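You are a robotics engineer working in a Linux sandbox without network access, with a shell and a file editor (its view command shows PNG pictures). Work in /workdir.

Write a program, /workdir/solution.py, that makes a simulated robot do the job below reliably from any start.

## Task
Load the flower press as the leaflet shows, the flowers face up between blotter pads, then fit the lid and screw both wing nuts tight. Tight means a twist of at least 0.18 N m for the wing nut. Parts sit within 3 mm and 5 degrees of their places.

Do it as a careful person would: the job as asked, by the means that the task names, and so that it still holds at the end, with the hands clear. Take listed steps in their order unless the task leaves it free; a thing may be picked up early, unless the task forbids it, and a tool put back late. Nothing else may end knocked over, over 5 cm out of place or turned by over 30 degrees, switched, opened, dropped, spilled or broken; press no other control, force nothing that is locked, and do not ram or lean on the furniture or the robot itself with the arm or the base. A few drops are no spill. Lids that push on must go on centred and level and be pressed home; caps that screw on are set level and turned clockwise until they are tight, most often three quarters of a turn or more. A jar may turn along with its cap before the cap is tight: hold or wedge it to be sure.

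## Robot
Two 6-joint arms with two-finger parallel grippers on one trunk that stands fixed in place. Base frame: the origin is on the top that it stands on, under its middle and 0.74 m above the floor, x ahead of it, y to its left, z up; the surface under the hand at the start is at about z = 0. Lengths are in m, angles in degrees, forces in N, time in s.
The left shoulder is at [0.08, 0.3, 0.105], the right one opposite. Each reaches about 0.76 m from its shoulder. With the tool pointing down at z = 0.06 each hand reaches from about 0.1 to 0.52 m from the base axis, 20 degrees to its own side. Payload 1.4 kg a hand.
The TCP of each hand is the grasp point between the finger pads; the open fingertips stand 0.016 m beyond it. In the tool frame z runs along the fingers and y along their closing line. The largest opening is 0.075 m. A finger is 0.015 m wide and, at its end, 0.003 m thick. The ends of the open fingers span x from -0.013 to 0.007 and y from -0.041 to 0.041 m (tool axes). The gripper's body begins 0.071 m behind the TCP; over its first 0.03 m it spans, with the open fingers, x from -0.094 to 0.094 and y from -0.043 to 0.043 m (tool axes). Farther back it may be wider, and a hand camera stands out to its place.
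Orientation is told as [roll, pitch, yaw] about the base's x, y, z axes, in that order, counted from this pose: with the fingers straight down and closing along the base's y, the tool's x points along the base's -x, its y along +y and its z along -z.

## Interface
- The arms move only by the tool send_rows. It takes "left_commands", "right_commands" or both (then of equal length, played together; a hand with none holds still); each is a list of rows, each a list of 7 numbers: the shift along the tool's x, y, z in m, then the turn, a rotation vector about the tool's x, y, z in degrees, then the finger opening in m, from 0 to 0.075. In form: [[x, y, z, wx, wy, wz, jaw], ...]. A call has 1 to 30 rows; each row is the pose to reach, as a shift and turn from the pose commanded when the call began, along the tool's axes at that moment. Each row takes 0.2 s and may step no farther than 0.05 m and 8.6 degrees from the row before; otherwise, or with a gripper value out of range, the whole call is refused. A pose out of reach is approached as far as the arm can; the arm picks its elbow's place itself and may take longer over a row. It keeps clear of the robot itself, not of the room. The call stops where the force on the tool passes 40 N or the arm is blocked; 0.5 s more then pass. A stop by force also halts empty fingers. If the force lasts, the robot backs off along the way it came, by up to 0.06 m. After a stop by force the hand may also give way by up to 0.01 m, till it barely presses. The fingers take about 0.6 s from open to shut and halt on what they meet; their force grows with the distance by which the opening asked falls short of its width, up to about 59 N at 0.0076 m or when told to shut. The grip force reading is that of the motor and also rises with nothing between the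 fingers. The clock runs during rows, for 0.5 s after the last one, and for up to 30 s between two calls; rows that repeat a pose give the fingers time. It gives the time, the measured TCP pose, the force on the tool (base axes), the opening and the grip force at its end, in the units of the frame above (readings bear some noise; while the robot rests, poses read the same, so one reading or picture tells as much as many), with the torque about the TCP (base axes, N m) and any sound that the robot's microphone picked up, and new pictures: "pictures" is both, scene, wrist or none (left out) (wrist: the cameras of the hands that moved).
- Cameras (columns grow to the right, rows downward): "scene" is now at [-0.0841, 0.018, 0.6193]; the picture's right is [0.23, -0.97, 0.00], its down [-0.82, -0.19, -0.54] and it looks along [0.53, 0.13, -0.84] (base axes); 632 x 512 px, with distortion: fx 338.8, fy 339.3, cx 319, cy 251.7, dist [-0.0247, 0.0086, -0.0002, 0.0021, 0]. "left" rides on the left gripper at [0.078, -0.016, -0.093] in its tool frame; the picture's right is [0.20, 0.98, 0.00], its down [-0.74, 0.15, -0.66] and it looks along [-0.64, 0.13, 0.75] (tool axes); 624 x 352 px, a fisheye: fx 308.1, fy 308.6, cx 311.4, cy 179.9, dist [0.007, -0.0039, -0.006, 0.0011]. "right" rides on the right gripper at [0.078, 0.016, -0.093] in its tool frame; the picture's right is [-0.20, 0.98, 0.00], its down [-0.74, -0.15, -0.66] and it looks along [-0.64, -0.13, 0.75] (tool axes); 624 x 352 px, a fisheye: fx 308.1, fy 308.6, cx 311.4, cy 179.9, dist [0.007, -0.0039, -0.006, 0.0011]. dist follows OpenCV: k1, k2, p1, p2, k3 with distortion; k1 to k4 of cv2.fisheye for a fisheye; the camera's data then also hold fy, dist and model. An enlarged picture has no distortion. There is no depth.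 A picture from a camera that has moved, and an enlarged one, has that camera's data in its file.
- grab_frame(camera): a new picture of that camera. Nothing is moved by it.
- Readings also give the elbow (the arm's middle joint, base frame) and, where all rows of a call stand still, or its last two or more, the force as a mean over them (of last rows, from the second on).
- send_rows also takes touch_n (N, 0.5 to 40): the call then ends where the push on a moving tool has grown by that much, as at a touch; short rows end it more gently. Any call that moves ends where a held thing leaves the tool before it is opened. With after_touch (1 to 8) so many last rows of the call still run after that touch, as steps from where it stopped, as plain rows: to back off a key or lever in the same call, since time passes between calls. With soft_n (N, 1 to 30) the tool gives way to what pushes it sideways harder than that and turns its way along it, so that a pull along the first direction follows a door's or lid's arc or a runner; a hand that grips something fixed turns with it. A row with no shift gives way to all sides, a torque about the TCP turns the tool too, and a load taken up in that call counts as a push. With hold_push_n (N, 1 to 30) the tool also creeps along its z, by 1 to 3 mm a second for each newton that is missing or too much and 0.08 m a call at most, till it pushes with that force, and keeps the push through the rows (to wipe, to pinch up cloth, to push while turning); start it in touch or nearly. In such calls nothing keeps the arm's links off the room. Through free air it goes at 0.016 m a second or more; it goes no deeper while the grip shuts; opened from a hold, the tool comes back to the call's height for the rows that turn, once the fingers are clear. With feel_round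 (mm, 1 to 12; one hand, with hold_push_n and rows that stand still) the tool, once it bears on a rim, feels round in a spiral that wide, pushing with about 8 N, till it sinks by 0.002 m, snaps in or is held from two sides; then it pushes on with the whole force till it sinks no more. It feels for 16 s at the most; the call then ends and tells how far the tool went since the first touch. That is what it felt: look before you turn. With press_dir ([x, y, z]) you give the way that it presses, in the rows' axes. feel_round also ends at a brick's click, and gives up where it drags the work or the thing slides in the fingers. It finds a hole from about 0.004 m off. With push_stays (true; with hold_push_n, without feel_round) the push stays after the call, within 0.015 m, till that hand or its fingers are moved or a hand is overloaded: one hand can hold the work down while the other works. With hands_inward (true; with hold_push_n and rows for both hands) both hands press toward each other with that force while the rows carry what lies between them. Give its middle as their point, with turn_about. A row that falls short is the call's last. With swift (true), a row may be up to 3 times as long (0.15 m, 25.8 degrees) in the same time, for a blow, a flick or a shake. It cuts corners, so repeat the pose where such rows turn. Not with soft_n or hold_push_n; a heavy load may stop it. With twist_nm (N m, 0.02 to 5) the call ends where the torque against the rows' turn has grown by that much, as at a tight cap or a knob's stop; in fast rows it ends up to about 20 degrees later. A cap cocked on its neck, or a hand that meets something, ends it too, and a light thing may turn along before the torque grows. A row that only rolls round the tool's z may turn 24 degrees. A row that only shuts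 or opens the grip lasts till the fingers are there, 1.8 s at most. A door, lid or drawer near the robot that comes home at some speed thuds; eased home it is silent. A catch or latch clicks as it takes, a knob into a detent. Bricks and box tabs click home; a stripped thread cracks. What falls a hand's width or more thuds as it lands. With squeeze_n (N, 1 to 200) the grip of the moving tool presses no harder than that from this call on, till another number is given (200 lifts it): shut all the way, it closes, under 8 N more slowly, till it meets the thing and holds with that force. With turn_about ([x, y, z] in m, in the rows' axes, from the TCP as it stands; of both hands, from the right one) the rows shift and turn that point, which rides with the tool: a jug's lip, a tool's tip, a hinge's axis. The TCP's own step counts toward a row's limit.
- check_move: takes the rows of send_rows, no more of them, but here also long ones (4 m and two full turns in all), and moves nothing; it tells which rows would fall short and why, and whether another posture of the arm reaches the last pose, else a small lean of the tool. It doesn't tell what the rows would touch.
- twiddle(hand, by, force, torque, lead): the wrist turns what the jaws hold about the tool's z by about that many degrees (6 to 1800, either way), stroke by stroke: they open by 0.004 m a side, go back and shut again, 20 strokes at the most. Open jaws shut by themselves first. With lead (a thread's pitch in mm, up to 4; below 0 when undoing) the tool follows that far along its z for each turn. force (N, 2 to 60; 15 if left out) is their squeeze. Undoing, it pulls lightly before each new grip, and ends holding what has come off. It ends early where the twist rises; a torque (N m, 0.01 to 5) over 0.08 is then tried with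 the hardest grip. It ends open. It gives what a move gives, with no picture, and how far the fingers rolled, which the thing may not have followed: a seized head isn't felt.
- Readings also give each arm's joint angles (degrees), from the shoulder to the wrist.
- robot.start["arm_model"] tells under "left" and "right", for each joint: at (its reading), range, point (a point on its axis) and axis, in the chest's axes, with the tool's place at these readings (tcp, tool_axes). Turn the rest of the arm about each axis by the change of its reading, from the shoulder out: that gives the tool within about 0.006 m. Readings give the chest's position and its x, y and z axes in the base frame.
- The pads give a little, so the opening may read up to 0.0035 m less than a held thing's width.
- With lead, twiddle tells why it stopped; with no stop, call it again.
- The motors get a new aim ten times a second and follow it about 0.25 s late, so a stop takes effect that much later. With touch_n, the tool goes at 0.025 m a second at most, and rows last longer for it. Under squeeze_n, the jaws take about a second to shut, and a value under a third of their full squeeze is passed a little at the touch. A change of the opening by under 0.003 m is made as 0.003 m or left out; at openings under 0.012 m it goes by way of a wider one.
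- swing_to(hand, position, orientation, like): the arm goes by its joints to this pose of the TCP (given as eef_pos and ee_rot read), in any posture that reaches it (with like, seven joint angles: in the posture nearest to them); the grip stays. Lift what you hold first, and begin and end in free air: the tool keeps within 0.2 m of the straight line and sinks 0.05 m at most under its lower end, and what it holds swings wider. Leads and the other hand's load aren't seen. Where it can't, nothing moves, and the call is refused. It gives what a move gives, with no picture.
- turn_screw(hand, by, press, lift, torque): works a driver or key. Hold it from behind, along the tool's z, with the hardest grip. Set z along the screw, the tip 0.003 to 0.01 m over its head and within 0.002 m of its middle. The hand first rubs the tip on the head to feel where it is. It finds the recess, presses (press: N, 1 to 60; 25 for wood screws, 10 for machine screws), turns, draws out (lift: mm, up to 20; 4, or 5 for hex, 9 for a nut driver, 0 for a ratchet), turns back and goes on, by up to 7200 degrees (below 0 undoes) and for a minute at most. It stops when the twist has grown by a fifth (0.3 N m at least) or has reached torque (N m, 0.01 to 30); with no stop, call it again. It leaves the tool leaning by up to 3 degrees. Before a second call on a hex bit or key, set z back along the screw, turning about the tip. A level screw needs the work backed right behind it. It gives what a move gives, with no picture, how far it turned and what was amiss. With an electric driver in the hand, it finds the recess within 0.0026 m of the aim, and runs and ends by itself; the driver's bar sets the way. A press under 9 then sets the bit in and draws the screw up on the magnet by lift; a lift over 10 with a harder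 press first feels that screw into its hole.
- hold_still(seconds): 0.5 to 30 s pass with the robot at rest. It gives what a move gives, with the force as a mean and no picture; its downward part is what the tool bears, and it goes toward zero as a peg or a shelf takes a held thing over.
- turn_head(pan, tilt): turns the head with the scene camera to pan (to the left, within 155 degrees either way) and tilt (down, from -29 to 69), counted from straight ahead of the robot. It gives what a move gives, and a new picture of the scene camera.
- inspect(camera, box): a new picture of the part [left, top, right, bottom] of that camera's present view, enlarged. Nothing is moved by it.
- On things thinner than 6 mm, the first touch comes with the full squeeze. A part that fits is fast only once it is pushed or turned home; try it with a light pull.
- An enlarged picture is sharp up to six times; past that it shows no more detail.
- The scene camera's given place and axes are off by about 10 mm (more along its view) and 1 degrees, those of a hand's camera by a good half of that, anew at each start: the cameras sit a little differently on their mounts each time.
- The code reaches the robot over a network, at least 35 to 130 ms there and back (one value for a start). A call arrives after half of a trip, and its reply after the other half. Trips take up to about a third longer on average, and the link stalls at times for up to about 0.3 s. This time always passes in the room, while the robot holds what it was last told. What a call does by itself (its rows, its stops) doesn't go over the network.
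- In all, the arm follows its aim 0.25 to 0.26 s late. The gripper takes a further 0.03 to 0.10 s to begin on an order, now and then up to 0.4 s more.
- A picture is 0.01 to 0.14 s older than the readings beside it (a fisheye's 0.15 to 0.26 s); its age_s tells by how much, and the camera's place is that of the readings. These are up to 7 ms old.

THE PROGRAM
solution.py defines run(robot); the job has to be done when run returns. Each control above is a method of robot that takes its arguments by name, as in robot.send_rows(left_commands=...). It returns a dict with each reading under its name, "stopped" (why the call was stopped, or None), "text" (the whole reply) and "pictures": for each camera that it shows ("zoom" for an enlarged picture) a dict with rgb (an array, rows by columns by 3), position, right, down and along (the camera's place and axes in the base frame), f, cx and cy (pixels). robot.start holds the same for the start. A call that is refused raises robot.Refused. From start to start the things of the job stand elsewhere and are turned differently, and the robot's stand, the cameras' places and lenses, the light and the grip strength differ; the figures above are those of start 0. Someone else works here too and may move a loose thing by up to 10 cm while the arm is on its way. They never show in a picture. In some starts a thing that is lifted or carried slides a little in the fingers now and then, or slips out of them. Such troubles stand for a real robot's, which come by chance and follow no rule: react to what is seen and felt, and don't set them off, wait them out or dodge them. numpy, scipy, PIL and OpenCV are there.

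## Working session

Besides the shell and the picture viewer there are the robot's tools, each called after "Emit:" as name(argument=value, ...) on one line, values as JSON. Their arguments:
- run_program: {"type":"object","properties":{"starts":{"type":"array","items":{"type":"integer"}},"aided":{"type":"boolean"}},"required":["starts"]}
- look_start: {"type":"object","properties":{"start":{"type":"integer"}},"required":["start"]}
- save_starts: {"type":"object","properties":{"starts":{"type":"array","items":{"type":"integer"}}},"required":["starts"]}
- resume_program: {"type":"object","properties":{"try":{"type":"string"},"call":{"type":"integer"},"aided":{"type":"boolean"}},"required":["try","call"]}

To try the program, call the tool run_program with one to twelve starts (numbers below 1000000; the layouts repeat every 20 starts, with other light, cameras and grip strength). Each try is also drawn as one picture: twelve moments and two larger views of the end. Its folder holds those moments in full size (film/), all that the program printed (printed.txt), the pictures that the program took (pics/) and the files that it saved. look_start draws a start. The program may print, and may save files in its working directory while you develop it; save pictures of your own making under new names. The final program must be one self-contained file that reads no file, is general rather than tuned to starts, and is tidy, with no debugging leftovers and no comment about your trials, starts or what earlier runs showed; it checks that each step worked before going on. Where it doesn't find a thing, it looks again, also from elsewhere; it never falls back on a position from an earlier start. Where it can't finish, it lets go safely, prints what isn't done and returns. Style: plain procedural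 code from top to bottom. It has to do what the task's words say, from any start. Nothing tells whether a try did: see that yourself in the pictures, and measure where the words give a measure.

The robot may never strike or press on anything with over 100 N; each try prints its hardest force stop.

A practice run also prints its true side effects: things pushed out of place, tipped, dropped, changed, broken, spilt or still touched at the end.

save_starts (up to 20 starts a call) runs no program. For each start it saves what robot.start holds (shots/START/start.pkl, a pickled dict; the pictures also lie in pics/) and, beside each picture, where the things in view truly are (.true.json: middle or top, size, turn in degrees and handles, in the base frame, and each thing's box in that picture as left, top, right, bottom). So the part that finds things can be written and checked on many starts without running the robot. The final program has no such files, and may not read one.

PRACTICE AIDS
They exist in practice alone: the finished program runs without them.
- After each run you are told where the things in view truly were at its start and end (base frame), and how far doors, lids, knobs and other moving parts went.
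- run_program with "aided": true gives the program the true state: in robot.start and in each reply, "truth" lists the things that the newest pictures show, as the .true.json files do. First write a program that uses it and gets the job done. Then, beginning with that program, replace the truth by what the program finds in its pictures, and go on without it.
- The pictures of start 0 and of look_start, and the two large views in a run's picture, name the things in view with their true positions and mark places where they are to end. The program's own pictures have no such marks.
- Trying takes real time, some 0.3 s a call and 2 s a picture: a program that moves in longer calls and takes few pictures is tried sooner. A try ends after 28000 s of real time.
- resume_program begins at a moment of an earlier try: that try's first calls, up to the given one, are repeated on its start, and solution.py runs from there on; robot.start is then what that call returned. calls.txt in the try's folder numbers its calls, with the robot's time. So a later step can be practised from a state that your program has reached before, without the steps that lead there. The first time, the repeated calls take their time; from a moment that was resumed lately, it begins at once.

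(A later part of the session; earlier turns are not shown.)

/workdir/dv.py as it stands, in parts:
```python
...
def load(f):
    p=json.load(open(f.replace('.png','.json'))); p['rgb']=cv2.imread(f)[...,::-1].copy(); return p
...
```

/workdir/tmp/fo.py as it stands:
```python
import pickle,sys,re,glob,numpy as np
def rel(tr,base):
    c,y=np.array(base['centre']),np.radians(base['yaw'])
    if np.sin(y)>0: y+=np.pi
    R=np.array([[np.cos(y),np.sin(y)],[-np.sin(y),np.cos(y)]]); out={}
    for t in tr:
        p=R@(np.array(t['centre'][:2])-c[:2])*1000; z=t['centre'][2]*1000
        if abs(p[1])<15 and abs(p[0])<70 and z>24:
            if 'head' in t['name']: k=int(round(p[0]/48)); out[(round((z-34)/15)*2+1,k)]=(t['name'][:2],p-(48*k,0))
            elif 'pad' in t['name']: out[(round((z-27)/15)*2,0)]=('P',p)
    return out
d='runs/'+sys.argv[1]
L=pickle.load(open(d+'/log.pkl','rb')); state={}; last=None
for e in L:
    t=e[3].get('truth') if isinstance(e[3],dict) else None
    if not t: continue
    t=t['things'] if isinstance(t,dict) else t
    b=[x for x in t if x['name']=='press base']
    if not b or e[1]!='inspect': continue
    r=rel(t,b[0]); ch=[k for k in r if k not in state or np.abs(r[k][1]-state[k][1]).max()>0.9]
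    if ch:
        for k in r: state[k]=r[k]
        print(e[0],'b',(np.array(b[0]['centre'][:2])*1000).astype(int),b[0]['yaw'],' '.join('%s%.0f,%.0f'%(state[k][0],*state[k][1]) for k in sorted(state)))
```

```bash
cd /workdir; ls runs | tr '\n' ' '; ls runs/035_start25; python3 tmp/fo.py 035_start25 | tail -20
```

```text
002_start0 003_start0 004_start0 004_start1 004_start3 005_start0 006_start0 007_start0 008_start0 009_start0 010_start0 011_start0 012_start0 013_start0 013_start11 013_start4 013_start6 014_start0 015_start0 016_start0 016_start4 016_start6 017_start0 018_start0 019_start0 020_start0 021_start0 022_start0 023_start0 024_start0 024_start11 024_start6 025_start0 026_start0 027_start0 028_start0 029_start0 029_start1 029_start12 029_start16 029_start17 029_start18 029_start2 029_start4 029_start5 029_start6 029_start7 029_start9 030_start6 030_start7 031_start10 031_start13 031_start14 031_start15 031_start3 031_start8 032_start10 032_start15 033_start0 033_start10 033_start14 033_start15 033_start7 033_start8 034_start10 034_start11 034_start13 034_start14 034_start15 034_start16 034_start18 034_start19 034_start3 034_start6 034_start7 034_start8 035_start20 035_start21 035_start22 035_start24 035_start25 035_start27 035_start28 035_start29 035_start32 035_start33 035_start34 035_start37 036_start0 036_start10 036_start14 036_start15 036_start7 036_start8 037_start0 037_start10 037_start11 037_start13 037_start14 037_start15 037_start19 037_start3 037_start7 037_start8 calls.txt
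ck_cal.pkl
ck_lid63.pkl
ck_nut_473.pkl
ck_nut_566.pkl
ck_nut_579.pkl
ck_nut_590.pkl
ck_nut_603.pkl
ck_nut_614.pkl
ck_nut_625.pkl
ck_nut_636.pkl
ck_nut_647.pkl
ck_nut_660.pkl
ck_nut_673.pkl
ck_nut_686.pkl
ck_nut_703.pkl
ck_nut_716.pkl
ck_nut_729.pkl
ck_nut_742.pkl
ck_nut_755.pkl
ck_nut_780.pkl
ck_nut_796.pkl
ck_pad21.pkl
ck_pad36.pkl
ck_pad51.pkl
ck_pad6.pkl
ck_pink_334.pkl
ck_purple_233.pkl
ck_yellow_146.pkl
dbg.txt
film
film.png
log.pkl
pics
printed.txt
solution.py
views
554 b [320 123] -90.0 P-1,-1 ye-0,0 ye-1,-1 ye-1,-1 P1,-0 pu-0,1 pu0,1 pu1,-0 P1,-0 pi-0,11 pi-1,7 pi0,5 P0,0 pi-2,2 pi-2,2 pi-1,3 P1,1 P0,2
562 b [320 123] -90.0 P-1,-1 ye-1,0 ye-1,-1 ye-1,-1 P1,-0 pu-1,1 pu0,1 pu0,-0 P1,-0 pi-1,10 pi-1,7 pi-1,4 P-1,0 pi-2,2 pi-2,2 pi-1,3 P1,1 P0,2
568 b [320 123] -90.0 P-1,-1 ye-1,1 ye-1,-1 ye-1,-1 P1,-0 pu-1,1 pu0,1 pu1,-0 P1,1 pi-0,11 pi-1,8 pi-1,5 P0,0 pi-2,2 pi-2,2 pi-1,3 P1,1 P0,2
581 b [320 123] -90.0 P-1,-1 ye-1,1 ye-1,-1 ye-1,-1 P1,1 pu-1,1 pu0,2 pu1,-0 P1,1 pi-0,11 pi-1,8 pi-1,5 P0,0 pi-2,2 pi-2,2 pi-1,3 P1,1 P0,2
592 b [320 124] -90.0 P-1,-1 ye0,1 ye-1,-1 ye-1,-1 P2,-0 pu0,1 pu0,1 pu1,-0 P1,1 pi0,11 pi0,8 pi0,5 P0,0 pi-2,2 pi-2,2 pi-1,3 P1,1 P0,2
605 b [320 123] -90.0 P-0,-1 ye-0,0 ye-1,-2 ye-1,-2 P2,-0 pu-0,0 pu1,1 pu1,-1 P2,-0 pi-0,10 pi0,7 pi0,4 P-0,-1 pi-2,2 pi-2,2 pi-1,3 P1,1 P0,2
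616 b [320 123] -90.0 P-1,-1 ye-1,0 ye-1,-2 ye-1,-2 P1,-0 pu-0,0 pu0,1 pu1,-1 P1,-0 pi-0,10 pi-1,7 pi0,4 P-0,-1 pi-2,2 pi-2,2 pi-1,3 P1,1 P0,2
627 b [320 123] -90.0 P-1,-1 ye-1,0 ye-1,-1 ye-1,-2 P1,-0 pu-0,1 pu0,1 pu1,-1 P1,-0 pi-0,10 pi-1,7 pi0,4 P0,0 pi-2,2 pi-2,2 pi-1,3 P1,1 P0,2
638 b [320 123] -90.0 P-1,-1 ye-1,0 ye-1,-1 ye-1,-2 P1,-0 pu-0,1 pu0,1 pu1,-1 P1,-0 pi-0,11 pi-1,7 pi0,4 P0,0 pi-2,2 pi-2,2 pi-1,3 P1,1 P0,2
649 b [319 122] -90.0 P-1,-1 ye-1,1 ye-1,-1 ye-1,-1 P1,-0 pu-0,1 pu0,1 pu1,-0 P1,1 pi-0,11 pi-1,8 pi0,5 P0,0 pi-2,2 pi-2,2 pi-1,3 P1,1 P0,2
662 b [319 122] -90.0 P-1,-1 ye-1,1 ye-1,-1 ye-1,-1 P1,-0 pu-1,1 pu0,1 pu1,-0 P1,1 pi-0,11 pi-1,8 pi0,4 P0,0 pi-2,2 pi-2,2 pi-1,3 P1,1 P0,2
675 b [319 122] -90.0 P-1,0 ye-1,1 ye-1,-1 ye-1,-1 P1,1 pu-0,1 pu0,2 pu1,-0 P1,1 pi-0,11 pi-1,8 pi0,5 P0,0 pi-2,2 pi-2,2 pi-1,3 P1,1 P0,2
688 b [320 122] -90.0 P-1,-1 ye-1,0 ye-1,-1 ye-1,-2 P1,-0 pu-0,1 pu0,1 pu1,-0 P1,1 pi-0,11 pi0,8 pi0,4 P0,0 pi-2,2 pi-2,2 pi-1,3 P1,1 P0,2
705 b [320 122] -90.0 P-1,-1 ye-0,0 ye-1,-1 ye-1,-2 P1,-0 pu-0,1 pu0,2 pu1,-0 P1,1 pi-0,11 pi0,8 pi0,5 P0,1 pi-2,2 pi-2,2 pi-1,3 P1,1 P0,2
718 b [320 122] -90.0 P-1,-1 ye-1,1 ye-1,-1 ye-1,-2 P1,-0 pu-1,2 pu0,2 pu1,-0 P1,1 pi-0,12 pi-1,8 pi0,5 P0,1 pi-2,2 pi-2,2 pi-1,3 P1,1 P0,2
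731 b [320 122] -90.0 P-1,-1 ye-1,1 ye-1,-1 ye-1,-2 P1,1 pu-1,2 pu0,2 pu1,-0 P1,1 pi-0,12 pi-1,8 pi0,5 P0,1 pi-2,2 pi-2,2 pi-1,3 P1,1 P0,2
744 b [320 122] -91.0 P-1,-1 ye-1,0 ye-1,-1 ye-1,-1 P1,1 pu-0,1 pu-0,2 pu1,1 P1,1 pi-0,11 pi-0,8 pi-0,6 P-0,1 pi-2,2 pi-2,2 pi-1,3 P1,1 P0,2
757 b [321 122] -91.0 P-1,-0 ye-1,1 ye-1,-1 ye-1,-1 P1,1 pu-0,2 pu-0,2 pu1,1 P1,1 pi-0,12 pi-0,9 pi-0,5 P-0,1 pi-2,2 pi-2,2 pi-1,3 P1,1 P0,2
782 b [322 122] -92.0 P-1,-1 ye-1,-1 ye-2,-1 ye-2,-1 P1,0 pu-0,0 pu-0,1 pu1,1 P1,1 pi-0,10 pi-0,8 pi-0,5 P0,0 pi-2,2 pi-2,2 pi-1,3 P1,1 P0,2
798 b [322 122] -92.0 P-1,-1 ye-1,0 ye-1,-1 ye-2,-1 P1,1 pu-0,1 pu-0,2 pu1,1 P1,1 pi1,11 pi-0,8 pi-0,6 P-0,1 pi-2,2 pi-2,2 pi-1,3 P1,1 P0,2
```

```bash
cd /workdir; python3 tmp/fo.py 035_start25 | head -24 | cut -c1-200; grep -n "" runs/035_start25/dbg.txt | awk -F'[][ ]+' '$2>=325 && $2<=400' | grep -v glide | cut -c1-150 | head -70
```

```text
52 b [327 120] -90.0 P-2,3
58 b [327 120] -90.0 P-1,0 P-2,3
63 b [323 121] -90.0 P-1,-1 P-1,0 P-2,3
72 b [323 121] -90.0 P-1,-1 ye-1,1 P-1,0 P-2,3
82 b [323 121] -90.0 P-1,-1 ye-2,0 ye-1,1 P-1,0 P-2,3
88 b [323 121] -90.0 P-1,-1 ye-2,0 ye4,1 P-1,0 P-2,3
95 b [323 121] -90.0 P-1,-1 ye-0,0 ye4,1 P-1,0 P-2,3
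125 b [323 121] -90.0 P-1,-1 ye-0,0 ye4,1 ye-2,2 P-1,0 P-2,3
130 b [323 121] -90.0 P-1,-1 ye-0,0 ye-1,-0 ye4,1 ye-2,2 P-1,0 P-2,3
141 b [323 121] -90.0 P-1,-1 ye-0,0 ye-1,-0 ye4,1 ye0,1 ye-2,2 P-1,0 P-2,3
146 b [323 121] -90.0 P-1,-1 ye-0,0 ye-1,0 ye-1,-0 ye4,1 ye0,1 ye-2,2 P-1,0 P-2,3
152 b [323 121] -90.0 P-1,-1 ye-0,0 ye-1,0 ye-1,-0 ye4,1 ye0,1 ye-2,2 P-1,0 P-1,2
157 b [323 121] -90.0 P-1,-1 ye-0,0 ye-1,0 ye-1,-0 ye4,1 ye0,1 ye-2,2 P1,1 P-1,2
162 b [323 121] -90.0 P-1,-1 ye-0,0 ye-1,0 ye-1,-0 P1,1 ye4,1 ye0,1 ye-2,2 P1,1 P-1,2
172 b [323 121] -90.0 P-1,-1 ye-0,0 ye-1,0 ye-1,-0 P1,1 ye4,1 ye0,1 ye-2,2 pu-4,2 P1,1 P-1,2
178 b [323 121] -90.0 P-1,-1 ye-0,0 ye-1,0 ye-1,-0 P1,1 pu-1,1 ye0,1 ye-2,2 pu-4,2 P1,1 P-1,2
188 b [323 121] -90.0 P-1,-1 ye-0,0 ye-1,0 ye-1,-0 P1,1 pu-1,1 ye0,1 ye-2,2 pu-4,2 pu-1,2 P1,1 P-1,2
193 b [323 121] -90.0 P-1,-1 ye-0,0 ye-1,0 ye-1,-0 P1,1 pu-1,1 ye0,1 pu2,-0 pu-4,2 pu-1,2 P1,1 P-1,2
199 b [323 121] -90.0 P-1,-1 ye-0,0 ye-1,0 ye-1,-0 P1,1 pu-1,1 ye0,1 pu2,-0 pu-4,2 pu-1,3 P1,1 P-1,2
205 b [323 121] -90.0 P-1,-1 ye-0,0 ye-1,0 ye-1,-0 P1,1 pu-1,1 ye0,1 pu1,1 pu-4,2 pu-1,3 P1,1 P-1,2
227 b [323 121] -90.0 P-1,-1 ye-0,0 ye-1,0 ye-1,-0 P1,1 pu-1,1 ye0,1 pu1,1 pu-4,2 pu0,3 pu-1,3 P1,1 P-1,2
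240 b [323 121] -90.0 P-1,-1 ye-0,0 ye-1,0 ye-1,-0 P1,1 pu-1,1 pu0,1 pu1,1 pu-4,2 pu0,3 pu-1,3 P1,1 P0,4
248 b [323 121] -90.0 P-1,-1 ye-0,0 ye-1,0 ye-1,-0 P1,1 pu-1,1 pu0,1 pu1,1 pu-4,2 pu0,3 pu-1,3 P1,-0 P0,4
253 b [323 121] -90.0 P-1,-1 ye-0,0 ye-1,0 ye-1,-0 P1,1 pu-1,1 pu0,1 pu1,-0 P1,-0 pu-4,2 pu0,3 pu-1,3 P1,-0 P0,4
242:[326 799s] width 0.0323 3.3
243:[326 799s] low way 0
244:[328 805s] in hand 0.98 0.57 False True [ 0.11 -0.63  0.1  -4.41  2.34 -0.  ]
247:[334 817s] press 0.97 60 [-0.09 -0.12  0.27 -0.04 -0.14  0.06]
248:[334 817s] pad 0.99 93 [-0.14 -0.34  0.39 -0.36  0.01 -0.26]
249:[334 817s]   laid 0.92 0.74 False True [47.77  0.16] tilt 4
250:[334 817s]   laid 0.96 0.74 False True [-1.26 -0.2 ] tilt 6
251:[334 817s]   laid 0.95 0.81 False True [-48.83   0.96] tilt 6
252:[334 817s] CHECKPOINT pink_334
253:[334 818s] grip cost 0.3 [0.02 0.01 8.5 ] tilt 0 yaw 90
254:[337 825s] take pad 0.99 158 [-0.91  0.12  0.2  -0.02 -0.31 -0.12]
255:[337 825s] grip cost 0.3 [ 0.02 -0.04  8.5 ] tilt 0 yaw 89
257:[339 829s] width 0.0552 21.8
258:[342 844s] held pad 0.92 143 1 [ 0.42 -0.11  0.3   0.07 -0.14  0.07]
261:[345 851s] first [-0.28 -0.19 -0.4  -0.    0.11  0.15]
262:[346 851s] held pad 0.88 138 1 [-0.02 -0.01  0.    0.    0.04 -0.  ]
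263:[347 853s] down [-0.14 -0.47 -0.2  -0.    0.08  0.1 ]
264:[351 858s] press 1.00 58 [ 0.37  0.33  0.35 -0.04 -0.02 -0.02]
265:[351 858s] on top pad 0.99 177 [-0.04  0.2   0.62 -0.33 -0.01 -0.08]
266:[351 858s] CHECKPOINT pad51
267:[351 858s] grip cost 0.0 [0.  0.  6.5] tilt 0 yaw -91
268:[353 861s] take lid 0.98 175 [ 0.19 -0.53  0.47  0.04 -0.03 -0.03]
269:[353 861s] grip cost 0.0 [ 0.  -0.   6.5] tilt 0 yaw -91
273:[357 869s] width 0.0576 22.1
274:[359 874s] held lid 0.96 161 1 [-0.13  0.75 -0.07 -0.04  0.08  0.16]
285:[371 899s] first [-0.05  0.17 -0.75 -0.61  0.56 -0.  ]
286:[372 900s] held lid 0.95 159 1 [-0.04  0.08  0.16  0.05  0.18  0.04]
287:[373 905s] down [ 1.35 -0.9  -0.32 -0.85  0.17 -0.04]
288:[377 912s] press 1.00 58 [-0.35 -0.24  0.4  -0.03 -0.01 -0.08]
289:[377 912s] on top lid 0.92 129 [-0.92  0.66  0.38 -0.09 -0.07 -0.14]
290:[377 912s] CHECKPOINT lid63
291:[379 914s] press 0.98 57 [ 0.07  0.08  0.3  -0.04 -0.02  0.02]
292:[379 914s] lid 0.94 [-0.9   0.97  0.5  -0.03 -0.13 -0.09] slope 0.08
293:[379 914s] SCREW 1 89.4
294:[382 920s] nut 0.98 1.00 [ 4.06  2.   -0.18  0.1  -0.32 26.59] [233.06 181.     7.82] yaw 27
295:[382 920s] nut 0.98 1.00 [-0.16  0.04 -0.02  0.02 -0.07 -0.22] [232.89 181.04   7.98] yaw 26
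296:[384 924s] nut 0.91 0.86 [ 2.88  3.11 -2.83 -0.46 -0.5  25.94] [234.77 183.15   5.17] yaw 26
297:[384 924s] nut 0.88 0.86 [-1.86 -1.28 -0.06 -0.06 -0.01  0.3 ] [232.91 181.86   7.94] yaw 26
298:[384 924s] grip left cost 0.3 lean 12
```

```bash
cd /workdir; cat > tmp/fo2.py <<'E'
import pickle,sys,numpy as np
exec(open('tmp/fo.py').read().split("d='runs/'")[0])
d='runs/'+sys.argv[1]; a=int(sys.argv[2]); b_=int(sys.argv[3])
L=pickle.load(open(d+'/log.pkl','rb')); last=None
for e in L:
    t=e[3].get('truth') if isinstance(e[3],dict) else None
    if not t or not a<=e[0]<=b_: continue
    t=t['things'] if isinstance(t,dict) else t
    b=[x for x in t if x['name']=='press base']
    if not b: continue
    r=rel(t,b[0]); lid=[x for x in t if 'lid' in x['name']]
    s=' '.join('%s%.0f,%.0f'%(r[k][0],*r[k][1]) for k in sorted(r) if k[0]<=6)
    if s!=last: print(e[0],e[1],s, 'lid',lid and (np.array(lid[0]['centre'])*1000).round().astype(int), lid and lid[0].get('tilt'))
    last=s
E
python3 tmp/fo2.py 035_start25 330 560 | cut -c1-220 | head -50;  grep -v glide runs/035_start25/dbg.txt | awk -F'[][ ]+' '$2>=384 && $2<=560' | grep -v "nut 0\|miss\|width" | cut -c1-150 | head -70
```

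```text
330 send_rows P-1,-1 ye-0,0 ye-1,0 ye-1,-0 P1,1 pu-1,1 pu0,1 pu1,-0 P1,-0 pi-0,1 pi-1,0 pi-1,1 lid [439 120  14] 0
347 send_rows P-1,-1 ye-0,0 ye-1,0 ye-1,-0 P1,1 pu-1,1 pu0,1 pu1,-0 P1,-0 pi-0,1 pi-1,0 pi-1,1 P0,1 lid [439 120  14] 0
373 send_rows P-1,-1 ye-0,0 ye-1,0 ye-1,-0 P1,1 pu-1,1 pu0,1 pu1,1 P1,-0 pi-0,1 pi-1,0 pi0,1 P1,1 lid [323 121  81] 1
385 send_rows P-1,-1 ye-0,0 ye-1,0 ye-1,-0 P1,1 pu-1,1 pu0,2 pu1,1 P1,1 pi-0,1 pi-1,0 pi0,1 P1,1 lid [323 121  83] 12
386 send_rows P-1,-1 ye-0,1 ye-1,0 ye-1,-0 P1,1 pu-0,1 pu0,2 pu1,1 P1,1 pi-0,2 pi-1,1 pi0,1 P1,1 lid [323 121  83] 12
387 send_rows P-2,-1 ye-1,0 ye-2,-1 ye-2,-1 P0,0 pu-1,1 pu-1,1 pu0,-0 P0,0 pi-1,1 pi-2,0 pi-1,1 P0,0 lid [324 121  83] 13
388 send_rows P-2,-1 ye-1,0 ye-2,-1 ye-2,-0 P0,1 pu-1,1 pu-1,1 pu0,-0 P0,1 pi-1,1 pi-1,0 pi-1,1 P0,0 lid [324 121  83] 13
389 send_rows P-2,-1 ye-1,0 ye-2,-1 ye-2,-0 P0,1 pu-1,1 pu-1,1 pu0,-0 P0,1 pi-1,2 pi-1,1 pi-1,1 P0,0 lid [324 121  83] 13
390 send_rows P-2,-1 ye-1,0 ye-2,-1 ye-2,-0 P0,1 pu-1,1 pu-1,2 pu0,1 P0,1 pi-1,2 pi-1,1 pi-1,1 P0,0 lid [324 121  83] 13
391 send_rows P-2,-1 ye-1,0 ye-2,-1 ye-2,-0 P0,1 pu-1,1 pu-1,2 pu0,1 P0,1 pi-1,3 pi-1,2 pi-1,2 P0,0 lid [325 121  80] 0
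392 send_rows P-2,-1 ye-1,1 ye-2,0 ye-2,-0 P0,1 pu-1,2 pu-1,2 pu0,1 P0,2 pi-1,5 pi-1,4 pi-1,2 P0,1 lid [324 121  82] 13
393 send_rows P-2,-1 ye-1,1 ye-2,0 ye-2,-0 P1,1 pu-1,2 pu-1,2 pu0,1 P0,2 pi-1,5 pi-1,4 pi-1,2 P0,1 lid [324 121  83] 13
394 send_rows P-1,0 ye-1,1 ye-2,0 ye-2,-0 P1,2 pu-1,2 pu-1,2 pu0,1 P0,2 pi-1,6 pi-1,4 pi-1,3 P0,1 lid [324 121  82] 13
395 send_rows P-1,-1 ye-1,0 ye-2,-1 ye-2,-1 P1,1 pu-1,1 pu-1,2 pu0,-0 P0,1 pi-1,5 pi-1,3 pi-1,2 P0,0 lid [325 121  82] 13
396 send_rows P-1,-1 ye-1,0 ye-2,-1 ye-2,-0 P1,1 pu-1,1 pu-1,2 pu0,1 P0,1 pi-1,6 pi-1,4 pi-1,2 P0,0 lid [325 121  82] 13
398 send_rows P-1,-1 ye-1,0 ye-2,-1 ye-2,-0 P1,1 pu-1,1 pu-1,2 pu0,1 P0,1 pi-1,7 pi-1,5 pi-1,2 P-0,-1 lid [326 121  80] 0
399 send_rows P-1,-1 ye-1,1 ye-2,-1 ye-2,-0 P1,1 pu-1,2 pu-1,2 pu0,1 P0,1 pi-1,9 pi-1,7 pi-1,4 P-1,0 lid [325 122  82] 13
400 send_rows P-1,-1 ye-1,1 ye-2,0 ye-2,-0 P1,1 pu-1,2 pu-1,2 pu0,1 P0,1 pi-1,9 pi-1,7 pi-1,4 P-1,0 lid [325 121  82] 13
401 send_rows P-1,-1 ye-1,1 ye-2,0 ye-2,-0 P1,1 pu-1,2 pu-1,2 pu0,1 P0,1 pi-1,9 pi-1,7 pi-1,4 P0,0 lid [325 121  82] 13
402 send_rows P-1,-1 ye-1,1 ye-2,0 ye-2,-0 P1,1 pu-1,2 pu-1,2 pu0,1 P0,2 pi-1,9 pi-1,7 pi-1,4 P0,0 lid [325 121  82] 13
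403 send_rows P-1,-1 ye-1,1 ye-2,0 ye-2,-0 P1,1 pu-1,2 pu-1,2 pu0,1 P0,2 pi-1,10 pi-1,7 pi-1,4 P0,1 lid [325 121  82] 13
404 send_rows P-1,-1 ye-1,1 ye-2,0 ye-2,-0 P1,1 pu-1,2 pu-1,2 pu0,1 P0,2 pi-1,10 pi-1,8 pi-1,4 P0,1 lid [325 121  82] 13
405 send_rows P-1,-1 ye-1,1 ye-2,0 ye-2,-0 P1,1 pu-1,2 pu-1,2 pu0,1 P0,2 pi-1,10 pi-1,7 pi-1,4 P0,0 lid [327 121  80] 0
406 send_rows P-1,-1 ye-1,1 ye-2,0 ye-2,-0 P1,1 pu-1,2 pu-1,2 pu0,1 P0,2 pi-1,11 pi-1,9 pi-1,6 P-1,1 lid [325 122  82] 13
407 send_rows P-1,-1 ye-1,1 ye-2,0 ye-2,-0 P1,1 pu-1,2 pu-1,2 pu0,1 P0,2 pi-1,11 pi-1,8 pi-1,5 P-1,0 lid [327 122  80] 0
427 send_rows P-1,-1 ye-1,1 ye-1,-1 ye-1,-2 P1,-0 pu-1,2 pu0,1 pu1,-1 P1,-0 pi-0,10 pi-1,7 pi0,3 P-0,-1 lid [325 122  81] 1
429 send_rows P-1,-1 ye-1,0 ye-1,-1 ye-1,-1 P1,0 pu-1,1 pu-0,1 pu1,-0 P1,1 pi-0,10 pi-1,7 pi-1,4 P-1,-1 lid [324 122  80] 0
436 send_rows P-1,-1 ye-1,0 ye-1,-1 ye-2,-1 P1,0 pu-1,1 pu-0,1 pu0,-0 P1,0 pi-0,10 pi-1,7 pi-1,4 P-1,-1 lid [324 122  80] 0
437 send_rows P-1,-1 ye-1,0 ye-1,-1 ye-1,-1 P1,0 pu-1,1 pu-0,1 pu1,-0 P1,0 pi-0,10 pi-1,7 pi-1,4 P-1,-1 lid [324 122  80] 0
447 send_rows P-1,-2 ye-1,0 ye-1,-1 ye-1,-2 P1,0 pu-1,1 pu-0,1 pu0,-1 P1,0 pi-0,10 pi-1,7 pi-1,4 P-1,-1 lid [324 122  80] 0
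448 send_rows P-1,-2 ye-1,0 ye-1,-1 ye-1,-2 P1,0 pu-1,1 pu-0,1 pu0,-1 P1,0 pi-0,10 pi-1,7 pi-1,3 P-1,-1 lid [324 122  80] 0
454 send_rows P-1,-2 ye-1,0 ye-1,-1 ye-2,-2 P1,0 pu-1,1 pu-0,1 pu0,-1 P1,0 pi-0,10 pi-1,7 pi-1,3 P-1,-1 lid [324 122  80] 0
455 send_rows P-1,-2 ye-1,0 ye-2,-2 ye-2,-2 P1,0 pu-1,1 pu-0,1 pu0,-1 P1,0 pi-0,10 pi-1,7 pi-1,3 P-1,-1 lid [324 122  80] 0
462 send_rows P-1,-1 ye-1,1 ye-2,-1 ye-2,-1 P1,1 pu-1,2 pu-0,2 pu0,-0 P-0,1 pi-1,11 pi-1,8 pi-1,4 P-1,-0 lid [323 123  80] 0
463 send_rows P-1,-2 ye-0,0 ye-1,-1 ye-1,-1 P2,0 pu-0,1 pu-0,1 pu1,-0 P1,0 pi-0,10 pi-0,7 pi-0,4 P0,-1 lid [323 122  80] 0
470 send_rows P-1,-1 ye-1,0 ye-2,-1 ye-2,-1 P1,0 pu-1,1 pu-0,1 pu0,-0 P0,0 pi-1,10 pi-1,7 pi-1,4 P-1,-1 lid [323 122  80] 0
471 send_rows P-1,-1 ye-1,1 ye-1,-1 ye-1,-1 P1,1 pu-1,2 pu0,2 pu1,-0 P1,1 pi-0,11 pi-1,7 pi0,4 P0,0 lid [322 121  80] 0
497 send_rows P-1,-1 ye-1,1 ye-1,-1 ye-1,-1 P1,1 pu-0,2 pu0,2 pu1,-0 P1,1 pi-0,11 pi-1,7 pi0,4 P0,0 lid [322 121  80] 0
515 send_rows P-1,-1 ye-1,-1 ye-1,-2 ye-1,-1 P1,-1 pu-1,-1 pu0,0 pu1,-0 P1,-1 pi-0,9 pi-1,6 pi-0,4 P0,-1 lid [321 121  81] 1
517 send_rows P-1,-1 ye-1,-1 ye-1,-2 ye-1,-2 P1,-1 pu-1,0 pu0,0 pu1,-1 P1,-0 pi-1,10 pi-1,7 pi-1,4 P-1,-1 lid [321 122  80] 0
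525 send_rows P-1,-2 ye-1,-1 ye-1,-2 ye-1,-2 P1,-1 pu-1,0 pu0,0 pu0,-1 P1,-0 pi-1,10 pi-1,7 pi-1,4 P-1,-1 lid [321 122  80] 0
526 send_rows P-1,-2 ye-1,-1 ye-2,-2 ye-2,-2 P1,-1 pu-1,0 pu0,0 pu0,-1 P1,-0 pi-1,10 pi-1,7 pi-1,4 P-1,-1 lid [321 123  80] 0
533 send_rows P-1,-1 ye-0,0 ye-1,-1 ye-1,-1 P2,-0 pu-0,0 pu0,1 pu1,-0 P1,-0 pi-0,10 pi-1,7 pi0,5 P0,0 lid [320 123  80] 0
534 send_rows P-1,-1 ye-1,0 ye-1,-1 ye-1,-1 P1,-0 pu-1,1 pu0,1 pu1,-0 P1,-0 pi-1,10 pi-1,7 pi-1,5 P0,0 lid [321 123  80] 0
541 send_rows P-1,-1 ye-1,0 ye-1,-1 ye-1,-1 P1,-0 pu-1,0 pu0,1 pu0,-0 P1,-0 pi-1,10 pi-1,7 pi-1,4 P-1,0 lid [320 123  80] 0
542 send_rows P-1,-1 ye-0,0 ye-1,-1 ye-1,-1 P2,-0 pu-0,0 pu0,1 pu1,-0 P1,-0 pi-0,10 pi-1,7 pi0,4 P0,0 lid [320 124  80] 0
549 send_rows P-1,-2 ye-0,-1 ye-1,-2 ye-1,-2 P2,-1 pu-0,0 pu0,0 pu1,-1 P1,-1 pi-0,10 pi-1,6 pi0,4 P-0,-1 lid [321 124  80] 0
550 send_rows P-1,-1 ye-0,0 ye-1,-1 ye-1,-1 P1,-0 pu-0,1 pu0,1 pu1,-0 P1,-0 pi-0,11 pi-1,7 pi0,5 P0,0 lid [321 124  80] 0
557 send_rows P-1,-1 ye-1,0 ye-1,-1 ye-1,-1 P1,-0 pu-0,1 pu0,1 pu1,-0 P1,-0 pi-0,10 pi-1,7 pi0,4 P0,0 lid [320 124  80] 0
558 send_rows P-1,-1 ye-1,0 ye-1,-1 ye-1,-1 P1,-0 pu-1,1 pu0,1 pu0,-0 P1,-0 pi-1,10 pi-1,7 pi-1,4 P-1,0 lid [320 124  80] 0
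[384 924s] grip left cost 0.3 lean 12
[409 1068s] bolt 0.66 19 [0.02 1.22 0.  ]
[427 1118s] sunk [-0.25  0.62 -3.77] aim [ 0. -0.  0.] [1.7, -2.4, 2.9]
[428 1119s]    seen 0.97 [-0.32  0.73 -3.84]
[429 1147s] turned True 170 z 92.2 0.0136 [0.1, -0.7, -0.8] [0.13, 0.08, 0.0] [324.22  34.48  94.56]
[437 1191s] turned True 158 z 91.7 0.013 [-2.4, 1.6, -0.5] [0.0, -0.01, 0.07] [323.45  33.87  94.18]
[447 1241s] turned True 179 z 91.2 0.0128 [-1.7, 2.1, 0.4] [-0.09, -0.13, 0.05] [324.23  35.44  94.53]
[455 1286s] turned True 180 z 90.8 0.0128 [-1.8, 0.2, 1.3] [-0.03, -0.09, 0.0] [323.93  35.15  94.81]
[463 1333s] turned True 180 z 90.3 0.013 [-1.8, 0.1, -0.2] [0.1, 0.03, 0.05] [323.67  34.91  92.57]
[471 1380s] turned True 179 z 89.8 0.0128 [-1.8, 0.7, -0.9] [0.09, 0.04, 0.01] [323.58  36.18  91.43]
[473 1384s] CHECKPOINT nut_473
[475 1387s] press 1.00 58 [-0.97 -0.77  0.26 -0.05 -0.   -0.69]
[475 1388s] lid 0.94 [-0.74  1.6   0.58  0.07 -0.09 -0.49] slope -0.20
[475 1388s] SCREW -1 89.4
[480 1396s] grip left cost 0.0 lean 12
[485 1414s] bolt 0.79 23 [-1.55  0.65  0.  ]
[497 1442s] sunk [ 0.33 -0.13 -1.35] aim [0. 0. 0.] [3.2, -1.8, 4.3]
[498 1443s]    seen 0.97 [ 0.16 -0.07 -1.39]
[500 1448s] bolt 0.76 22 [0.35 0.55 0.  ]
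[515 1485s] sunk [-0.93  0.23 -3.41] aim [-0.4  0.1  0. ] [3.7, -0.7, 4.0]
[516 1486s]    seen 0.97 [-1.19  0.23 -3.49]
[518 1516s] turned True 180 z 92.5 0.0136 [-1.6, 1.0, -3.3] [0.04, 0.0, 0.01] [322.71 199.95  95.3 ]
[526 1553s] turned True 157 z 92.0 0.013 [-1.5, 0.3, -0.7] [0.02, -0.14, 0.09] [324.17 201.59  94.78]
[534 1600s] turned True 180 z 91.6 0.0128 [-1.2, 0.5, -0.1] [0.04, -0.03, 0.06] [323.85 203.02  93.54]
[542 1641s] turned True 180 z 91.1 0.013 [1.0, 0.0, 0.6] [0.08, 0.04, 0.05] [322.62 201.98  93.7 ]
[550 1680s] turned True 179 z 90.6 0.013 [-1.0, -0.1, -0.4] [0.02, -0.03, 0.1] [322.51 202.92  92.96]
[558 1720s] turned True 179 z 90.1 0.013 [-1.7, -0.8, -0.5] [-0.03, -0.03, 0.06] [322.98 203.87  92.11]
```

```bash
cd /workdir; cat tmp/w1.py; python3 tmp/w1.py 035_start25 380 410 | cut -c1-200; awk -F'[][ ]+' '$2>=380 && $2<=410' runs/035_start25/dbg.txt | cut -c1-170; cat tmp/t13.py
```

```text
import pickle,sys,numpy as np
L=pickle.load(open('runs/%s/log.pkl'%sys.argv[1],'rb'))
a,b=int(sys.argv[2]),int(sys.argv[3])
for n,name,kw,r in L:
    if not a<=n<=b: continue
    if name=='send_rows':
        arm='left' if 'left_commands' in kw else 'right'
        rows=kw[arm+'_commands']
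        print(n,'%.1f'%r['time'],arm[0],len(rows),'jaw %.3f'%rows[-1][6],kw.get('squeeze_n',''),'w %.1f f %.1f'%(r[arm+'_width']*1000,r[arm+'_grasp_force']),np.round(r[arm+'_eef_pos'],3),r.get('sound') or '')
    else:
        tr=r.get('truth') or []
        tr=tr['things'] if isinstance(tr,dict) else tr
        print(n,name,[ (t['name'],t.get('size')) for t in tr if 'head' in t['name']][:3] if len(sys.argv)>4 else '')
380 inspect 
381 908.7 l 18 jaw 0.046  w 45.8 f 0.1 [0.227 0.19  0.053] 
382 inspect 
383 913.4 l 19 jaw 0.046  w 45.8 f 0.0 [0.232 0.188 0.055] 
384 inspect 
385 917.9 l 18 jaw 0.046  w 45.5 f 0.1 [0.233 0.186 0.028] 
386 919.5 l 5 jaw 0.046  w 45.5 f 0.1 [0.233 0.186 0.027] 
387 921.1 l 5 jaw 0.046  w 45.5 f 0.1 [0.233 0.186 0.027] 
388 922.7 l 5 jaw 0.046  w 45.5 f 0.0 [0.233 0.186 0.027] 
389 924.3 l 5 jaw 0.046  w 45.5 f 0.1 [0.233 0.186 0.026] 
390 925.9 l 5 jaw 0.046  w 45.5 f 0.1 [0.234 0.187 0.026] 
391 928.9 l 12 jaw 0.046  w 45.8 f 0.1 [0.229 0.191 0.032] 
392 932.5 l 15 jaw 0.046  w 45.3 f 0.0 [0.228 0.19  0.026] 
393 935.1 l 10 jaw 0.046  w 45.5 f 0.1 [0.228 0.189 0.026] 
394 937.7 l 10 jaw 0.046  w 45.5 f 0.2 [0.228 0.189 0.025] 
395 940.3 l 10 jaw 0.046  w 45.5 f 0.0 [0.228 0.189 0.025] 
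396 942.3 l 7 jaw 0.046  w 45.5 f 0.1 [0.228 0.189 0.025] 
397 944.1 l 6 jaw 0.046  w 45.5 f 0.1 [0.228 0.189 0.025] 
398 947.1 l 12 jaw 0.046  w 45.8 f 0.2 [0.229 0.19  0.034] 
399 950.8 l 15 jaw 0.046  w 45.5 f 0.0 [0.23  0.189 0.025] 
400 952.4 l 5 jaw 0.046  w 45.5 f 0.0 [0.229 0.188 0.024] 
401 954.0 l 5 jaw 0.046  w 45.5 f 0.0 [0.23  0.189 0.024] 
402 955.6 l 5 jaw 0.046  w 45.5 f 0.1 [0.23  0.188 0.024] 
403 957.2 l 5 jaw 0.046  w 45.5 f 0.1 [0.23  0.188 0.024] 
404 958.8 l 5 jaw 0.046  w 45.5 f 0.1 [0.23  0.189 0.024] 
405 961.8 l 12 jaw 0.046  w 45.8 f 0.1 [0.234 0.188 0.036] 
406 965.0 l 13 jaw 0.046  w 45.5 f 0.0 [0.232 0.188 0.024] 
407 966.2 l 2 jaw 0.000 200 w 13.6 f 56.0 [0.232 0.188 0.024] 
408 971.6 l 24 jaw 0.000  w 13.6 f 55.9 [0.331 0.042 0.136] 
409 inspect 
410 974.4 l 10 jaw 0.000  w 13.6 f 56.2 [0.329 0.044 0.128] 
[382 920s] nut 0.98 1.00 [ 4.06  2.   -0.18  0.1  -0.32 26.59] [233.06 181.     7.82] yaw 27
[382 920s] nut 0.98 1.00 [-0.16  0.04 -0.02  0.02 -0.07 -0.22] [232.89 181.04   7.98] yaw 26
[384 924s] nut 0.91 0.86 [ 2.88  3.11 -2.83 -0.46 -0.5  25.94] [234.77 183.15   5.17] yaw 26
[384 924s] nut 0.88 0.86 [-1.86 -1.28 -0.06 -0.06 -0.01  0.3 ] [232.91 181.86   7.94] yaw 26
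[384 924s] grip left cost 0.3 lean 12
[385 931s]    glide [0.51 1.92 5.63 7.81 0.41 0.78] [-0.98  1.63 -3.9   0.55  0.48 -0.03]
[386 938s]    glide [0.   0.45 0.48 0.43 0.26 0.  ] [-1.46  1.81 -3.32  0.59  0.62 -0.03]
[387 944s]    glide [0.   0.38 0.41 0.2  0.23 0.  ] [-1.63  1.74 -2.91  0.52  0.58 -0.03]
[388 950s]    glide [0.   0.33 0.37 0.1  0.18 0.  ] [-1.47  1.7  -2.63  0.55  0.71  0.01]
[389 956s]    glide [0.   0.3  0.33 0.07 0.2  0.  ] [-1.68  1.64 -2.42  0.47  0.67  0.  ]
[390 962s]    glide [0.   0.27 0.3  0.   0.15 0.  ] [-1.69  1.49 -1.94  0.49  0.79 -0.03]
[392 977s]    glide [0.77 0.06 1.78 3.32 0.59 0.96] [ 4.12 -2.17 -1.37 -0.84 -1.03 -0.04]
[393 985s]    glide [0.   0.19 0.13 1.24 0.12 0.14] [ 4.01 -1.97 -1.07 -0.89 -0.94 -0.05]
[394 993s]    glide [0.   0.15 0.1  1.14 0.15 0.11] [ 4.21 -1.67 -0.68 -0.84 -0.87  0.06]
[395 1002s]    glide [0.   0.11 0.05 1.05 0.27 0.17] [ 3.76 -1.64 -0.43 -0.8  -0.68 -0.01]
[396 1008s]    glide [0.   0.08 0.   0.92 0.2  0.1 ] [ 3.77 -1.33 -0.32 -0.8  -0.68 -0.01]
[397 1015s]    glide [0.   0.07 0.   0.87 0.28 0.07] [ 3.77 -1.33 -0.32 -0.8  -0.68 -0.01]
[399 1026s]    glide [0.52 0.88 1.61 3.27 0.56 0.91] [ 2.07 -1.6  -0.29 -0.43 -0.58  0.08]
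[400 1031s]    glide [0.05 0.05 0.   0.58 0.   0.22] [ 2.5  -0.87  0.02 -0.43 -0.58  0.18]
[401 1035s]    glide [0.   0.   0.   0.53 0.2  0.22] [ 2.29 -1.06  0.   -0.47 -0.49  0.17]
[402 1040s]    glide [0.   0.   0.   0.51 0.12 0.22] [ 2.12 -0.91 -0.11 -0.42 -0.43  0.06]
[403 1044s]    glide [0.   0.   0.   0.49 0.12 0.11] [ 2.02 -0.77 -0.01 -0.41 -0.44 -0.1 ]
[404 1049s]    glide [0.   0.   0.   0.46 0.13 0.  ] [ 1.78 -0.79 -0.02 -0.41 -0.36 -0.11]
[406 1058s]    glide [0.84 0.79 2.11 2.6  0.51 0.9 ] [-0.26 -0.09 -0.26  0.12  0.04  0.05]
[407 1061s] width 0.0136
[409 1068s] nut 0.96 1.00 [-0.28  0.42 -0.37 -0.03  1.77  1.25] [327.66  34.57 118.12] yaw 37
[409 1068s] bolt 0.66 19 [0.02 1.22 0.  ]
import pickle,sys,numpy as np
L=pickle.load(open('runs/%s/log.pkl'%sys.argv[1],'rb'))
a,b=int(sys.argv[2]),int(sys.argv[3])
last=None
for i,e in enumerate(L):
    r=e[-1] if isinstance(e,(tuple,list)) else e
    if i==0: print(type(e), [type(x) for x in e] if isinstance(e,(tuple,list)) else list(e.keys()))
    if not a<=i+1<=b: continue
    if isinstance(e,dict): r=e.get('reply',e)
    tr=r.get('truth')
    if not tr: continue
    tr=tr['things'] if isinstance(tr,dict) else tr
    s=' '.join('%s(%d,%d,%d t%s)'%(t['name'].replace('press ','')[:4],*(np.array(t['centre'])*1000),t.get('tilt')) for t in tr if any(k in t['name'] for k in ('head','lid','nut','base','pad')))
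    if s!=last: print(i+1,s[:260])
    last=s
```

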